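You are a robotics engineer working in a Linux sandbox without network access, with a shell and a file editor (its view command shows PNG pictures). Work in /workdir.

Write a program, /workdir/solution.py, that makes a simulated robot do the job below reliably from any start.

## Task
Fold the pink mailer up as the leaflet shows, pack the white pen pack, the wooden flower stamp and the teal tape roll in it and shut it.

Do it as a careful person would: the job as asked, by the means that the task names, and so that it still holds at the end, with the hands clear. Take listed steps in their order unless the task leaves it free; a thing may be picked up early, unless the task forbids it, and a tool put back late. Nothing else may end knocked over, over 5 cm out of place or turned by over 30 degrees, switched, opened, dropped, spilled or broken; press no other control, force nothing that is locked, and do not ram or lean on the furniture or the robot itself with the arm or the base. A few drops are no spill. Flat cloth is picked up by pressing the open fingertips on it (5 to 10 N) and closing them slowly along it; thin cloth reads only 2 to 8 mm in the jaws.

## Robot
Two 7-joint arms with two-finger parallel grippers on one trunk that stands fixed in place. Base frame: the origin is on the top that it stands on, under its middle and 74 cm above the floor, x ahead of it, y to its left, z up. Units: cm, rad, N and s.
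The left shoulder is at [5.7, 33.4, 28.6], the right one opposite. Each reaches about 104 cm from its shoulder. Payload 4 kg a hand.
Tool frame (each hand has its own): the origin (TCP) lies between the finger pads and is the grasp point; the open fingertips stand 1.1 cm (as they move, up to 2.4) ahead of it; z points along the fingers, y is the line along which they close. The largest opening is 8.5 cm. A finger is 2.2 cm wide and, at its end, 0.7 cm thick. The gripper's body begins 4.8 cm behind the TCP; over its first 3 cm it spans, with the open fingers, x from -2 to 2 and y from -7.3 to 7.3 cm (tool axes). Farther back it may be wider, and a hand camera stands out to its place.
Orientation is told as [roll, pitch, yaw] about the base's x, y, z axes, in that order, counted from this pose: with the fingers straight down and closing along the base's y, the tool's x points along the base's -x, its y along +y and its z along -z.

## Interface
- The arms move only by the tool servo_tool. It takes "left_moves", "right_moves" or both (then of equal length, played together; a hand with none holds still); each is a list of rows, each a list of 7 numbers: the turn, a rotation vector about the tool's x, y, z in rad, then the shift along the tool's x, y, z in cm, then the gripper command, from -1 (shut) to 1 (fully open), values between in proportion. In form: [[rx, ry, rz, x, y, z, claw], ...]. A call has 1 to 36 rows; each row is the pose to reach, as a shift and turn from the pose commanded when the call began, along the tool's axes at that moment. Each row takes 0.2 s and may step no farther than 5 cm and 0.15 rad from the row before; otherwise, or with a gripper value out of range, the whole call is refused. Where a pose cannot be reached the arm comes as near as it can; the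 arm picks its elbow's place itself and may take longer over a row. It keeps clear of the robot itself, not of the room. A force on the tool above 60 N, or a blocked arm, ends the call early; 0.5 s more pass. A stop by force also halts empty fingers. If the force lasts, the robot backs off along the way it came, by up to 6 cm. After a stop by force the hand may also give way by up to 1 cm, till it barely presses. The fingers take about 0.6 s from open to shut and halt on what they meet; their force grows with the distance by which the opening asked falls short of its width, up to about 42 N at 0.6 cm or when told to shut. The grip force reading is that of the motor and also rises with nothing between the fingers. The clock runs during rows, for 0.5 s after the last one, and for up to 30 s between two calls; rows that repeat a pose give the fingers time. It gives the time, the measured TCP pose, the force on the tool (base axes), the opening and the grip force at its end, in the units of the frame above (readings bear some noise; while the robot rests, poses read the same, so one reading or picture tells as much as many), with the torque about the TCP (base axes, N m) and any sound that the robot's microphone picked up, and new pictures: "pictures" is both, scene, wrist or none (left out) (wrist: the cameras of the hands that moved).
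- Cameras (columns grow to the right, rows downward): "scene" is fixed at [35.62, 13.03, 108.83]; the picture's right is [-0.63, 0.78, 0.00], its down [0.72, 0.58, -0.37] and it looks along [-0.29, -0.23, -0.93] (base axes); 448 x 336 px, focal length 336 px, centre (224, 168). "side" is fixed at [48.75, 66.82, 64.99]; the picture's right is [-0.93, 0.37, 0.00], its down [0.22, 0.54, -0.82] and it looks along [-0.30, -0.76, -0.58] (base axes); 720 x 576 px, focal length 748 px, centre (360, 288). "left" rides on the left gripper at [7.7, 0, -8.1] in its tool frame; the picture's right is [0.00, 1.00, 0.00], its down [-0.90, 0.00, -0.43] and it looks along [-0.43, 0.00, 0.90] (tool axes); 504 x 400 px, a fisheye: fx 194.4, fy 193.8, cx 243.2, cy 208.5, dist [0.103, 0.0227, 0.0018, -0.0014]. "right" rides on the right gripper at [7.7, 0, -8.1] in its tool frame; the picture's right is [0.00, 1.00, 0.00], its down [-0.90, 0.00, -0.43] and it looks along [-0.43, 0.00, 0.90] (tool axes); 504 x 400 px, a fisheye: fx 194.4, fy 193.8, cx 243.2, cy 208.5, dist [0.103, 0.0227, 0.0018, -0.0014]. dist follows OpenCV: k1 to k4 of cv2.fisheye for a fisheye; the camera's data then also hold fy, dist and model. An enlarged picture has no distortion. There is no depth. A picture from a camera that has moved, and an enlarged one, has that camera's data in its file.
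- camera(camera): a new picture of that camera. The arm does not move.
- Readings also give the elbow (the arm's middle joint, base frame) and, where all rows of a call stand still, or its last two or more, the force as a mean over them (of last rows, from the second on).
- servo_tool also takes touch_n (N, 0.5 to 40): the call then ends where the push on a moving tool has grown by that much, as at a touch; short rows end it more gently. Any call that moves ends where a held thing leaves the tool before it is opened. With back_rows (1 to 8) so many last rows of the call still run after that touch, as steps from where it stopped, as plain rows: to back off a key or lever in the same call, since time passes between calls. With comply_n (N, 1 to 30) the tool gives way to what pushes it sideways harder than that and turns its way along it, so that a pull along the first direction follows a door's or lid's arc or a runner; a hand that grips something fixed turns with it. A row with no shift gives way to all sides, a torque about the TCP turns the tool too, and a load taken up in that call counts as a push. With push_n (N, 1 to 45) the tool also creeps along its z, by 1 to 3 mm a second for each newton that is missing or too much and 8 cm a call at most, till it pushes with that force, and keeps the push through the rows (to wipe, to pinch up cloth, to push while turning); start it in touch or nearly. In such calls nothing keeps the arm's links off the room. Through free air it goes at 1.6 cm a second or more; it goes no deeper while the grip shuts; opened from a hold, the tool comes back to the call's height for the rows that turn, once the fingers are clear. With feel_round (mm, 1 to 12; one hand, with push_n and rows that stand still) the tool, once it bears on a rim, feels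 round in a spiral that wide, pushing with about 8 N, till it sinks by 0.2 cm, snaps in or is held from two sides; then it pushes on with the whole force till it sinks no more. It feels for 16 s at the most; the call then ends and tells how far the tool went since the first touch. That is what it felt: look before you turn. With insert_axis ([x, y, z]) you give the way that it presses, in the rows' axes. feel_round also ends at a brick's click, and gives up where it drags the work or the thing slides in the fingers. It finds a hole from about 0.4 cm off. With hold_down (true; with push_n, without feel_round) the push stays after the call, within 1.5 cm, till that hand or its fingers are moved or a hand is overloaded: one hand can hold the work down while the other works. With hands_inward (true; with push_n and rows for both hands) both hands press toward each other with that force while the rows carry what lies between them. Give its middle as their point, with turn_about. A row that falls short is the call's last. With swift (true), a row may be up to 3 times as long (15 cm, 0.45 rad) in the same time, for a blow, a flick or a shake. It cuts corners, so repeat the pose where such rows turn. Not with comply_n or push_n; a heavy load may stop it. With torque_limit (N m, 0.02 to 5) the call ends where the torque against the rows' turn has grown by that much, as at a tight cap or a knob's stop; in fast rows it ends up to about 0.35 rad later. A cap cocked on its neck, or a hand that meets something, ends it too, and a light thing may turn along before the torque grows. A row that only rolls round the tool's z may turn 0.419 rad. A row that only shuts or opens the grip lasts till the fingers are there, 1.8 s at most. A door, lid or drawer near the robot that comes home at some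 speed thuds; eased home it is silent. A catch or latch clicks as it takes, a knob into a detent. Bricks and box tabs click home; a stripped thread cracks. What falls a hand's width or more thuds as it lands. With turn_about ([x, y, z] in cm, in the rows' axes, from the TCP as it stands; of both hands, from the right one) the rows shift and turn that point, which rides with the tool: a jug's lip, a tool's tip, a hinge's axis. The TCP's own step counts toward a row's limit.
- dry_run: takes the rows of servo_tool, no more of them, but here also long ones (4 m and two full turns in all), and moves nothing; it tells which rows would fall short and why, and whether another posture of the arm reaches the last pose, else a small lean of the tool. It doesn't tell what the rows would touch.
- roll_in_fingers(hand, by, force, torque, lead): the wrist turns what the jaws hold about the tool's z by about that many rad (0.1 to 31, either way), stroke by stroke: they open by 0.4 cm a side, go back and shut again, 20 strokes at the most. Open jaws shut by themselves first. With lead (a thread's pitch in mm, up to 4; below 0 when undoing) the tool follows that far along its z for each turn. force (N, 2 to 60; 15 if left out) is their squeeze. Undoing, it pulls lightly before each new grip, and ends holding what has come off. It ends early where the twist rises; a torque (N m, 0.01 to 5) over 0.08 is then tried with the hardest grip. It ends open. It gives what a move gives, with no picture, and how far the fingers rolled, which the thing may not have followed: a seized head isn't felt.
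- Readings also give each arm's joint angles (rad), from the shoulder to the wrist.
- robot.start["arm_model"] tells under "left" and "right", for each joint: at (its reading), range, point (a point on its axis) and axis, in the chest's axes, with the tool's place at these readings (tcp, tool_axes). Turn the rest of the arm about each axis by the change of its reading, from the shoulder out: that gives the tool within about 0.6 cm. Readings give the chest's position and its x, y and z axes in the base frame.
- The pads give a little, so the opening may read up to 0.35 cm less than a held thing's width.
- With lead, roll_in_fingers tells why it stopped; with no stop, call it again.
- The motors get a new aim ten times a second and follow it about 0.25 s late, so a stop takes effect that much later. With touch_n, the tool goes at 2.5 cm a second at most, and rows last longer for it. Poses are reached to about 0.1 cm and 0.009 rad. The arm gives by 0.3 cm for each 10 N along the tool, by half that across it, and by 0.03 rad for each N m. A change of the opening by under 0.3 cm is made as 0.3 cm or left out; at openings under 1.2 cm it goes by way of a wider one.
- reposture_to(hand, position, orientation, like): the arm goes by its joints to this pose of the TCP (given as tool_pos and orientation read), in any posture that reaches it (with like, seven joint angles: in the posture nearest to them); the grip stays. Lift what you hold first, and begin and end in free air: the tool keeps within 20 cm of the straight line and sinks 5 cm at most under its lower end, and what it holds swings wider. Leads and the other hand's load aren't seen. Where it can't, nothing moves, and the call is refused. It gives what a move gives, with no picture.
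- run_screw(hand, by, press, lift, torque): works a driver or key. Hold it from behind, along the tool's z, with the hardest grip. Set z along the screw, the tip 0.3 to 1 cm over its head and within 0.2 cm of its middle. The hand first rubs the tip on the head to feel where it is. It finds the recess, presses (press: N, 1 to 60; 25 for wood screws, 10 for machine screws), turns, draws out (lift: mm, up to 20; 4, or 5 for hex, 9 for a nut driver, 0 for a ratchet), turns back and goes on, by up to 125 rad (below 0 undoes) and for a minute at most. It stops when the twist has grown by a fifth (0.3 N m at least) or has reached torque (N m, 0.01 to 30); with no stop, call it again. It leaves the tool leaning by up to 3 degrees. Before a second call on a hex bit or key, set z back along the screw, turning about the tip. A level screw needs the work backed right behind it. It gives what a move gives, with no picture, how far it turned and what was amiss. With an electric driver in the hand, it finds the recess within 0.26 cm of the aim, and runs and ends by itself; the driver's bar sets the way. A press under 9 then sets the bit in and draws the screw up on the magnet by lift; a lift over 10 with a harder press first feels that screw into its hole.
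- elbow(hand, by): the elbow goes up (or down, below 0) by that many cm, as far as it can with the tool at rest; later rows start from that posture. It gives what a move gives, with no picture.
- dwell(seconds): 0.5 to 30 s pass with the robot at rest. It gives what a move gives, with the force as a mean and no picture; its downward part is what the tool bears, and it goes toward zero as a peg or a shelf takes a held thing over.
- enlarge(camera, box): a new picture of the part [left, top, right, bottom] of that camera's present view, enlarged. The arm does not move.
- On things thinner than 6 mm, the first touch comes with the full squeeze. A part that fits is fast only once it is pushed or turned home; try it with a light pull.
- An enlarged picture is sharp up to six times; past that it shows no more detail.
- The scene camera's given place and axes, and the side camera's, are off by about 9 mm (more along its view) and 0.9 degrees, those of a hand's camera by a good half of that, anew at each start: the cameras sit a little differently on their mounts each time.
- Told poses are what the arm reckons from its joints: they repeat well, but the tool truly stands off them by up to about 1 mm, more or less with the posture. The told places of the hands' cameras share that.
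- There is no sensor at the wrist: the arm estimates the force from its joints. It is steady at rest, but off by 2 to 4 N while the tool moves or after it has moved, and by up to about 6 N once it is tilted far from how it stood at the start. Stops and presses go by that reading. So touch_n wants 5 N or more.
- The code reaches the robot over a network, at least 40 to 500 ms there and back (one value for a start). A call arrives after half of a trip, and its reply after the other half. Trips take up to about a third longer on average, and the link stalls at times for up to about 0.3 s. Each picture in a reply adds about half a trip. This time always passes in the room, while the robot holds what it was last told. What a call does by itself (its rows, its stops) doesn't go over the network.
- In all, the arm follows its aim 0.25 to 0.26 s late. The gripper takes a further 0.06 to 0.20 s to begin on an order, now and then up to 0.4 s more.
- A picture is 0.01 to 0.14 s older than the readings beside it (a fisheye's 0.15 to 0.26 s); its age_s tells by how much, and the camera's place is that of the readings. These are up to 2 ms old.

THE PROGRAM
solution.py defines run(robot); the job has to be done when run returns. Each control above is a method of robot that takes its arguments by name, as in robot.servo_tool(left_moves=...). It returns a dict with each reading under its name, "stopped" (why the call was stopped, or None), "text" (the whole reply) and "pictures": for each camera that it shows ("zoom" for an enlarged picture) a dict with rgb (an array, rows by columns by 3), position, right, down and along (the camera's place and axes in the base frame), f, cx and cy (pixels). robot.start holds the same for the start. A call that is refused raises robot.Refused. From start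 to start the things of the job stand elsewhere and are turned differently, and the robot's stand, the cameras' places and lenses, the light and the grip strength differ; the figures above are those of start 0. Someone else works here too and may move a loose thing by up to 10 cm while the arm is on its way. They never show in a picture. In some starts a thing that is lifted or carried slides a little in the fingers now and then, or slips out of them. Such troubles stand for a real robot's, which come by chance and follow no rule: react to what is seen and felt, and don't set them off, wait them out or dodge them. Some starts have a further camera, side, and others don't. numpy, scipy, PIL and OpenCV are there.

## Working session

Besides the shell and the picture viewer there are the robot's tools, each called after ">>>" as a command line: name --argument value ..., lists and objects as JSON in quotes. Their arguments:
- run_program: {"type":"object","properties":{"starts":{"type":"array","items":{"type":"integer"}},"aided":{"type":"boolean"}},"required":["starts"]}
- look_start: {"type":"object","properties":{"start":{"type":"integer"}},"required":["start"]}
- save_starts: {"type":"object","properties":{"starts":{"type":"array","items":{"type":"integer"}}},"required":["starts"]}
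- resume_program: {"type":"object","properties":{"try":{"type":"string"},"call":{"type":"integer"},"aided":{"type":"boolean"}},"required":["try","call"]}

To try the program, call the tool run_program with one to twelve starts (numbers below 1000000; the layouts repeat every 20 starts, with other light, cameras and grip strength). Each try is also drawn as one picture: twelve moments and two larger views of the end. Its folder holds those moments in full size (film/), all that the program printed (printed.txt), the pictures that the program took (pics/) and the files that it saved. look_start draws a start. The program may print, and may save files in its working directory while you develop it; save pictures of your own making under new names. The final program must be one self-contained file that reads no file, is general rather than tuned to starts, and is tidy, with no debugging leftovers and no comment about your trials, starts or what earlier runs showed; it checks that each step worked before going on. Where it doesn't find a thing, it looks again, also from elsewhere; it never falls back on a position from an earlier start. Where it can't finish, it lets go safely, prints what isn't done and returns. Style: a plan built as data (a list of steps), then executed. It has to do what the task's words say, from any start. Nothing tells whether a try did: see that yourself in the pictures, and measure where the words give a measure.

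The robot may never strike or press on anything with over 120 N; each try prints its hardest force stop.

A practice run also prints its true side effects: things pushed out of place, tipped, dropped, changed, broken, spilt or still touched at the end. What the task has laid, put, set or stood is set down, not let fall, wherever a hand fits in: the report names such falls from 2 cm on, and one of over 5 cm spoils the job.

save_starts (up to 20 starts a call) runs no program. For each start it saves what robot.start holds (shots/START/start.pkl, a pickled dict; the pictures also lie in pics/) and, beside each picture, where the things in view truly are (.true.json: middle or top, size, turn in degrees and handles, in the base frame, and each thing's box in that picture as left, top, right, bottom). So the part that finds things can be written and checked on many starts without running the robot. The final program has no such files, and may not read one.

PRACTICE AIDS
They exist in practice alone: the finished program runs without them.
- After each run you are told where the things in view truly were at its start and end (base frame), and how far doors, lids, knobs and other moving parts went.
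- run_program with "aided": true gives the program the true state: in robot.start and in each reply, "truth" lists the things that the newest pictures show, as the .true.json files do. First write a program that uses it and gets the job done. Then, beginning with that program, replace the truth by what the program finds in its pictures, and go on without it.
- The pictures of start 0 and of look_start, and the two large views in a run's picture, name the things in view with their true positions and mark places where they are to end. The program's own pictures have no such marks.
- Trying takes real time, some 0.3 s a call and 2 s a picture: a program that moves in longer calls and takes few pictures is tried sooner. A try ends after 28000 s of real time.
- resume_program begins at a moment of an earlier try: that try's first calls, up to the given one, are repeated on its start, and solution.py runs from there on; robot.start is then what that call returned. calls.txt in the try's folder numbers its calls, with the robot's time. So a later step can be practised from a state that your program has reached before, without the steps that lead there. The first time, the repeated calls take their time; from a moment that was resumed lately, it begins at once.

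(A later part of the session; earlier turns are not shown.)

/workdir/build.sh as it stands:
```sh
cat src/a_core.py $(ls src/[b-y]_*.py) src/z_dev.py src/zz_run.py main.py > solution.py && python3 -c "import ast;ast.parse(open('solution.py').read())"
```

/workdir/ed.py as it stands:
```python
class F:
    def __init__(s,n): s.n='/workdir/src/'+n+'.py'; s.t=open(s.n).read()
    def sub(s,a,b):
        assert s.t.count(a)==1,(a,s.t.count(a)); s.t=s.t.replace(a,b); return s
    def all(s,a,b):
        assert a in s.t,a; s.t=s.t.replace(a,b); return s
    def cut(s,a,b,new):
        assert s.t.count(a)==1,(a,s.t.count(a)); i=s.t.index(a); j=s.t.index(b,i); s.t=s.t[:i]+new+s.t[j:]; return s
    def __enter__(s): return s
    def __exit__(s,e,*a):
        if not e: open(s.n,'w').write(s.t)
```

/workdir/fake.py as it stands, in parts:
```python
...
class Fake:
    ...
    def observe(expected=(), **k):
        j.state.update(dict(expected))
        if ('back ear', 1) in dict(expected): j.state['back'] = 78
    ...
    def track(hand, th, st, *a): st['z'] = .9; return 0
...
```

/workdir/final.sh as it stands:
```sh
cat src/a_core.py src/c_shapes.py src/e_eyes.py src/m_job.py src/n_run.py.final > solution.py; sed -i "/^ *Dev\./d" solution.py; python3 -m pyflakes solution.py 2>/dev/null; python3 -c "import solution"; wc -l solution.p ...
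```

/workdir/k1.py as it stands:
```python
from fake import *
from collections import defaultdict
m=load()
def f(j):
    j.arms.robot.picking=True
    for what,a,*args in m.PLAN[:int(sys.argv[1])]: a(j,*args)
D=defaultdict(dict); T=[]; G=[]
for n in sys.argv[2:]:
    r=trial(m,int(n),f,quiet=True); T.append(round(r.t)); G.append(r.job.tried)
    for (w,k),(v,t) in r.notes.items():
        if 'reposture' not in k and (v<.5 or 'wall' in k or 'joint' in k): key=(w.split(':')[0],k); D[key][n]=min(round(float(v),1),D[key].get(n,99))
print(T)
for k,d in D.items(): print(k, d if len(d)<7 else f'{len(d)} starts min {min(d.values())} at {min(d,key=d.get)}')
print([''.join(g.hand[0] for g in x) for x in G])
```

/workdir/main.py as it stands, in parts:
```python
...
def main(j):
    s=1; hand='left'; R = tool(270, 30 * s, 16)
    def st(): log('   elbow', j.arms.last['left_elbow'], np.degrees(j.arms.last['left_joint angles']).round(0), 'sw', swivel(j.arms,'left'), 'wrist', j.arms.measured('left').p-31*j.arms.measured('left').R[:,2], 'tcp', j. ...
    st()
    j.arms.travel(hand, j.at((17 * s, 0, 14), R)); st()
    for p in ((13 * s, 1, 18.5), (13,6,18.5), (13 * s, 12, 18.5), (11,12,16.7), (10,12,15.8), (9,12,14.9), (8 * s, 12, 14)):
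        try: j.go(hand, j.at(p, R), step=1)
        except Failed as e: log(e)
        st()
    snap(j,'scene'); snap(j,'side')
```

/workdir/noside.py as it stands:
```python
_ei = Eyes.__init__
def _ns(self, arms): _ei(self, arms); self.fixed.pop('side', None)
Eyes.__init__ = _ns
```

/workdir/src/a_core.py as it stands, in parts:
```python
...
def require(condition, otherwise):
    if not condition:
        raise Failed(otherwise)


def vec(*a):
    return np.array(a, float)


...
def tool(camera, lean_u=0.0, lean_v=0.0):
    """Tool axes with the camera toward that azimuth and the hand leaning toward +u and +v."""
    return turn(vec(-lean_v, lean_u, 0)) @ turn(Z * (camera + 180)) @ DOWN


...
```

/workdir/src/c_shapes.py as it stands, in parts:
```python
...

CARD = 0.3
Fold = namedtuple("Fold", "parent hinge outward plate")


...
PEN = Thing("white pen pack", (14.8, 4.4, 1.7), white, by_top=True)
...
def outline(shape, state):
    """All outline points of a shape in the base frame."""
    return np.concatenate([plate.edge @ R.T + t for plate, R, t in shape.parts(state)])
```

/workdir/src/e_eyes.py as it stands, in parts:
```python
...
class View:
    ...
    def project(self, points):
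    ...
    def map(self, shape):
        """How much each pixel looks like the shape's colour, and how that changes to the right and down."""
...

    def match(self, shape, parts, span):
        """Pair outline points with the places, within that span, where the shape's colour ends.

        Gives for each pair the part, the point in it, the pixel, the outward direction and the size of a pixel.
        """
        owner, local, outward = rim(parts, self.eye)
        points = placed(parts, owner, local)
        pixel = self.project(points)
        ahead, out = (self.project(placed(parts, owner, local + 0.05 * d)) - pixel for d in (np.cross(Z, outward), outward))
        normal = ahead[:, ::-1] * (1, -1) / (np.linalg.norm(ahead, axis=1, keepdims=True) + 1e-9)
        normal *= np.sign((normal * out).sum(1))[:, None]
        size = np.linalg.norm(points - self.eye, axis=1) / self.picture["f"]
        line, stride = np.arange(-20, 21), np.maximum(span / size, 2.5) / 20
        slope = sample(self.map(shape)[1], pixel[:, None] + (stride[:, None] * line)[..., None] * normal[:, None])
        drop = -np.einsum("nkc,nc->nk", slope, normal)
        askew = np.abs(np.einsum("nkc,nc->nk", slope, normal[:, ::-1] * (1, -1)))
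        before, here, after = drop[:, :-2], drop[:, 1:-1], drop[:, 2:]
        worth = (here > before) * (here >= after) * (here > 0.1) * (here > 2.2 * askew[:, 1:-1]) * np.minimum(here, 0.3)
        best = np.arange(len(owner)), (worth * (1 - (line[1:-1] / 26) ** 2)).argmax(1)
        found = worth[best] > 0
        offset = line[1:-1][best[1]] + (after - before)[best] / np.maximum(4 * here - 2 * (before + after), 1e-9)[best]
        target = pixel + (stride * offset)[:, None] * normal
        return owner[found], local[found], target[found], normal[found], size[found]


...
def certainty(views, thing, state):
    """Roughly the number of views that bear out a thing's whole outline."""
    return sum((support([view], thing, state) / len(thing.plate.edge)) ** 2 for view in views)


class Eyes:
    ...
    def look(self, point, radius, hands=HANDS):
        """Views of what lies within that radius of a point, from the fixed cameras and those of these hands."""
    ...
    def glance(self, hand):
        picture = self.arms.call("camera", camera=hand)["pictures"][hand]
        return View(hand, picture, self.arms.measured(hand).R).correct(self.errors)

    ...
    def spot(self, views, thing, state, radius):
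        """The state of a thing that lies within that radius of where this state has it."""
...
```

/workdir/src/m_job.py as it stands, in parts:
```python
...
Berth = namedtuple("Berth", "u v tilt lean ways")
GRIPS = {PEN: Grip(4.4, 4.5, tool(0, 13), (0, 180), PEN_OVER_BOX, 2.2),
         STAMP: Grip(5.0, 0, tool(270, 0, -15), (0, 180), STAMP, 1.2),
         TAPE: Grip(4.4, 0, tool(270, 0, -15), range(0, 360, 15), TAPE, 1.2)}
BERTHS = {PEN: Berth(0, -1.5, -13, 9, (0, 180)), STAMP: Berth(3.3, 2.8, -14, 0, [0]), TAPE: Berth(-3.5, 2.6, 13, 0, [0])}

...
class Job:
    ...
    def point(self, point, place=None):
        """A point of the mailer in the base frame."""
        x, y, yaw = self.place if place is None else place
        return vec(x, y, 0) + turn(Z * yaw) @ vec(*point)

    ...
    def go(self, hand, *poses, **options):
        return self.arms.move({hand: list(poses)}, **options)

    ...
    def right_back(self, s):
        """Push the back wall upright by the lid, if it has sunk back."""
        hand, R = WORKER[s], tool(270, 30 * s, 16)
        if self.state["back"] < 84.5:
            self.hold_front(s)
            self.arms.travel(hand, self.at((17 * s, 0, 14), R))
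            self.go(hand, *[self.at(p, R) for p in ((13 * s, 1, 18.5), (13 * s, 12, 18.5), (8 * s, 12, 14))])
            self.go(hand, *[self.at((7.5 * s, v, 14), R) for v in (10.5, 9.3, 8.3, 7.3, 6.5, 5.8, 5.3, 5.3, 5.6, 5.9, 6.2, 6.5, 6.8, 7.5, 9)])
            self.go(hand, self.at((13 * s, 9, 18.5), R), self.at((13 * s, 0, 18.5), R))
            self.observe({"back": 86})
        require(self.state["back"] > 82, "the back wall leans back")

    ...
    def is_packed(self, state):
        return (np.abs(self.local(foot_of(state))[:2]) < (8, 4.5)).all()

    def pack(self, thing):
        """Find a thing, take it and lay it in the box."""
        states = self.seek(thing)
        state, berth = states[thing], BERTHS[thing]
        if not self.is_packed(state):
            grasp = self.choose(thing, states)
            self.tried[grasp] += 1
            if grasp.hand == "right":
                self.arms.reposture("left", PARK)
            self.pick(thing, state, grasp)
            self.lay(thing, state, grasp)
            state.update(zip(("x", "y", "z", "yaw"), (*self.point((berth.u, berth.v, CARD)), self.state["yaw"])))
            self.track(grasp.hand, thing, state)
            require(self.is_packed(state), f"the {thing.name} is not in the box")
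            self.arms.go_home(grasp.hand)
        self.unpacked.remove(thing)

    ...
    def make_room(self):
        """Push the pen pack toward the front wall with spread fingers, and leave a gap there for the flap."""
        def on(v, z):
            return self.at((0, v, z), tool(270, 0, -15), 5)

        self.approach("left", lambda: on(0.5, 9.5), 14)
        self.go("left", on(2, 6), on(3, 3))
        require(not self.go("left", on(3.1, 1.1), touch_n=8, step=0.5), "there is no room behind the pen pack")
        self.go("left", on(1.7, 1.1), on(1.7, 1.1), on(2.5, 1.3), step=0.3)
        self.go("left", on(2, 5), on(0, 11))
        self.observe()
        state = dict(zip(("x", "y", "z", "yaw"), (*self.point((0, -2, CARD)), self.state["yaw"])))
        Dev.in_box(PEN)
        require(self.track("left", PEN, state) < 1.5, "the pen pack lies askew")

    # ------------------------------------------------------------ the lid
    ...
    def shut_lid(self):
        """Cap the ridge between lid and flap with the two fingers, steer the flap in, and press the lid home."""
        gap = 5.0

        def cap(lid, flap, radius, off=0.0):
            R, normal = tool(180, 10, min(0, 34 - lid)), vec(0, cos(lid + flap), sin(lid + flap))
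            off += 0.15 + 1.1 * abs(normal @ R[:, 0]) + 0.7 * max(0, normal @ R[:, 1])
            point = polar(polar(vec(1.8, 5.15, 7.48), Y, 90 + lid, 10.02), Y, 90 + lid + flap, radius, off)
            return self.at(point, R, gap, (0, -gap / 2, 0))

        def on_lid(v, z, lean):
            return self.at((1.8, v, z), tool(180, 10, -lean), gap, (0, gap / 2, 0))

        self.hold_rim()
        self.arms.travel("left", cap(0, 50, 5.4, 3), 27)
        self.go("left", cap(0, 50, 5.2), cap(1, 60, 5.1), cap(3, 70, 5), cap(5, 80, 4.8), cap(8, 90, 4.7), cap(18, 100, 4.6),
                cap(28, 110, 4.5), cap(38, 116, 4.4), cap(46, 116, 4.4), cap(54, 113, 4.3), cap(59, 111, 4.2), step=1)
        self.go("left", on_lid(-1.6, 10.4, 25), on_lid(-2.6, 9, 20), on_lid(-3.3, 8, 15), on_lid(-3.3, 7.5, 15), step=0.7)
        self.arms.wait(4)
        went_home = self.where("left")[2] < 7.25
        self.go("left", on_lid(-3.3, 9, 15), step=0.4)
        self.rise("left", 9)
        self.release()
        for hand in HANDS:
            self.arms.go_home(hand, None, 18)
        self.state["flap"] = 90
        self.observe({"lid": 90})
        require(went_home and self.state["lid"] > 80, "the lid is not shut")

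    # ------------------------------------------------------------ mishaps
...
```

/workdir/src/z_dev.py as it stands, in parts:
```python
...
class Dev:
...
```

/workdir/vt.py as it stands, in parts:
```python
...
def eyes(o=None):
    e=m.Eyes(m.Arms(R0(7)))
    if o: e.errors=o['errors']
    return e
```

```bash
cd /workdir && cp -r src v/src_bak4 && cat > e7.py <<'E'
from ed import F
with F('e_eyes') as f:
    f.sub('''    def match(self, shape, parts, span):''','''    def silhouette(self, points):
        """The pixels that the hull of these points covers."""
        mask = np.zeros(self.picture["rgb"].shape[:2], np.uint8)
        return cv2.fillConvexPoly(mask, cv2.convexHull(self.project(points).astype(np.int32)), 1) > 0

    def overhang(self, shape, inner, outer):
        """The area of the shape's colour between the hulls of these two sets of points."""
        between = (self.map(shape)[0] > 0.7) & self.silhouette(outer) & ~self.silhouette(inner)
        return between.sum() * (np.linalg.norm(inner.mean(0) - self.eye) / self.picture["f"]) ** 2

    def match(self, shape, parts, span):''')
with F('m_job') as f:
    f.sub('TAPE: Berth(-3.5, 2.6,','TAPE: Berth(-3.5, 2.7,')
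    f.sub('''tool(270, 30 * s, 16)''','''tool(270, 32 * s, 22)''')
    f.sub('''((13 * s, 1, 18.5), (13 * s, 12, 18.5), (8 * s, 12, 14))''','''((12 * s, 1, 18.5), (11.5 * s, 14, 18.5), (8 * s, 14, 14))''')
    f.sub('''for v in (10.5, 9.3, 8.3,''','''for v in (12, 10.5, 9.3, 8.3,''')
    f.sub('''            state.update(zip(("x", "y", "z", "yaw"), (*self.point((berth.u, berth.v, CARD)), self.state["yaw"])))
            self.track(grasp.hand, thing, state)
            require(self.is_packed(state), f"the {thing.name} is not in the box")
''','''            require(self.lies_near(grasp.hand, thing, berth.u, berth.v), f"the {thing.name} is not in its berth")
''')
    f.sub('''    def pack(self, thing):''','''    def lies_near(self, hand, thing, u, v):
        """Whether a hand over the box sees the thing near that place on the floor."""
        views, shape = [self.eyes.glance(hand)], GRIPS[thing].held
        state = dict(zip(("x", "y", "z", "yaw"), (*self.point((u, v, CARD)), self.state["yaw"])))
        return certainty(views, shape, self.eyes.spot(views, shape, state, 2)) > 0.09

    def pack(self, thing):''')
    f.sub('''        state = dict(zip(("x", "y", "z", "yaw"), (*self.point((0, -2, CARD)), self.state["yaw"])))
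        Dev.in_box(PEN)
        require(self.track("left", PEN, state) < 1.5, "the pen pack lies askew")
''','''        Dev.in_box(PEN)
        require(self.lies_near("left", PEN, 0, -2), "the pen pack does not lie along the front wall")
''')
    f.sub('''        gap = 5.0

        def cap(lid, flap, radius, off=0.0):''','''        def cap(lid, flap, radius, gap=5.0, off=0.0):''')
    f.sub('''tool(180, 10, -lean), gap, (0, gap / 2, 0))''','''tool(180, 10, -lean), 5, (0, 2.5, 0))''')
    f.sub('''cap(0, 50, 5.4, 3), 27)
        self.go("left", cap(0, 50, 5.2), cap(1, 60, 5.1), cap(3, 70, 5), cap(5, 80, 4.8), cap(8, 90, 4.7), cap(18, 100, 4.6),
                cap(28, 110, 4.5), cap(38, 116, 4.4), cap(46, 116, 4.4), cap(54, 113, 4.3), cap(59, 111, 4.2), step=1)
''','''cap(0, 50, 5.4, 7.5, 3), 27)
        self.go("left", cap(0, 50, 5.2, 7.5), cap(3, 70, 5, 7.5), cap(8, 90, 4.7, 7.5), cap(12, 94, 4.7, 7.5),
                cap(15, 97, 4.6, 6.7), cap(18, 100, 4.6, 5.8), cap(28, 110, 4.5), cap(38, 116, 4.4),
                cap(46, 116, 4.4), cap(54, 113, 4.3), cap(59, 111, 4.2), step=1)
''')
    f.sub('''        self.state["flap"] = 90
        self.observe({"lid": 90})
        require(went_home and self.state["lid"] > 80, "the lid is not shut")
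''','''        self.state.update(lid=90, flap=90)
        self.observe()
        require(went_home and not self.sticks_out(), "the lid is not shut")

    def sticks_out(self):
        """Whether two cameras see card outside the shut box's outline."""
        corners = list(product(np.linspace(-1, 1, 5), (-1, 0, 1), (0, 1)))
        inner, outer = (np.array([self.point((SHUT + margin) * corner) for corner in corners]) for margin in (0.7, 3.5))
        return sum(view.overhang(Mailer, inner, outer) > 1 for view in self.eyes.look(self.point(4 * Z), 20)) >= 2
''')
with F('c_shapes') as f:
    f.sub('CARD = 0.3\n','CARD = 0.3\nSHUT = vec(9.5, 5.4, 7.7)\n')
E
python3 e7.py && : > main.py && sh build.sh && cat fake.py | grep -n "track\|observe\|def \|spot" | head -40
```

```text
6:def line(a, b, r, name, step=1.5):
12:    def __init__(s, n, margin=1.0):
21:    def fk(s, h, q):
26:    def ik(s, h, p, R, q):
36:    def balls(s, h):
43:    def note(s, key, v):
47:    def check(s, moved):
49:        def pair(a, b, ta, tb):
69:    def reply(s, text=''):
75:    def servo_tool(s, **kw):
85:    def reposture_to(s, hand, position, orientation, like):
90:    def dwell(s, seconds): s.t += seconds + .5; return s.reply()
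91:    def camera(s, **k): return s.reply()
92:def load():
97:def trial(m, n, fn, quiet=False, place=None, shift=(0, 0)):
99:    def observe(expected=(), **k):
102:    j.observe = observe; j.eyes.look = lambda *a, **k: []; m.Dev.keep = False; m.require = lambda *a: None
103:    def true(th): t = r.truth[th.name]; return dict(x=t['centre'][0] + shift[0], y=t['centre'][1] + shift[1], z=.9, yaw=t.get('yaw', 0) + 90)
104:    def seek(th): j.arms.travel('left', m.ROUND[0], 16); return {t: true(t) for t in j.unpacked}
106:    def track(hand, th, st, *a): st['z'] = .9; return 0
107:    j.seek = seek; j.eyes.shift = lambda *a: 0; j.track = track; j.gripped = lambda *a: True; j.eyes.glance = lambda h: V; j.eyes.fit = lambda v, t, s, *a: m.Fit(s, 0, 0, 0, 0)
```

```bash
cd /workdir && sed -i 's/j.seek = seek; /j.seek = seek; j.lies_near = lambda *a: True; j.sticks_out = lambda: False; /' fake.py && sed -n 97,112p fake.py | cut -c1-220 && time python3 k1.py 30 0 1 2 3
```

```text
def trial(m, n, fn, quiet=False, place=None, shift=(0, 0)):
    r = Fake(n); m.Dev.T = {}; m.Dev.upd(r.start); j = m.Job(r); m.Dev.job = j; j.state.update(zip(('x', 'y', 'yaw'), m.Dev.box() if place is None else place))
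    def observe(expected=(), **k):
        j.state.update(dict(expected))
        if ('back ear', 1) in dict(expected): j.state['back'] = 78
    j.observe = observe; j.eyes.look = lambda *a, **k: []; m.Dev.keep = False; m.require = lambda *a: None
    def true(th): t = r.truth[th.name]; return dict(x=t['centre'][0] + shift[0], y=t['centre'][1] + shift[1], z=.9, yaw=t.get('yaw', 0) + 90)
    def seek(th): j.arms.travel('left', m.ROUND[0], 16); return {t: true(t) for t in j.unpacked}
    class V: picture = dict(rgb=0, position=(0, 0, 0), right=m.X, down=m.Y, along=m.Z); mount = np.eye(3)
    def track(hand, th, st, *a): st['z'] = .9; return 0
    j.seek = seek; j.lies_near = lambda *a: True; j.sticks_out = lambda: False; j.eyes.shift = lambda *a: 0; j.track = track; j.gripped = lambda *a: True; j.eyes.glance = lambda h: V; j.eyes.fit = lambda v, t, s, *a: m.F
    m.Dev.held_log = m.Dev.in_box = lambda *a: None
    fn(j); r.job = j
    if not quiet:
        print(f'start {n}: {r.t:.0f}s {r.calls} calls', sum('reposture' in k for w, k in r.notes), 'rep')
        for (w, k), (v, t) in r.notes.items():
[641, 636, 606, 621]
('pry_front', 'L.camera~R.knuckle') {'0': 0.1, '1': 0.1, '2': 0.1, '3': 0.1}
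('crease_back', 'L.body~R.knuckle') {'0': 0.3, '1': 0.3, '2': 0.3, '3': 0.3}
('hold_front', 'R joint6') {'0': 5.0, '1': 4.9, '2': 4.9}
('pry_front', 'L.camera~R.body') {'2': 0.4, '3': 0.4}
('pry_front', 'R joint4') {'3': 0.2}
['rrl', 'rll', 'lll', 'rrl']
real	0m12.109s
user	0m12.182s
sys	0m0.050s
```

```bash
cd /workdir && cp noside.py main.py && sh build.sh
```

```text
(no output)
```

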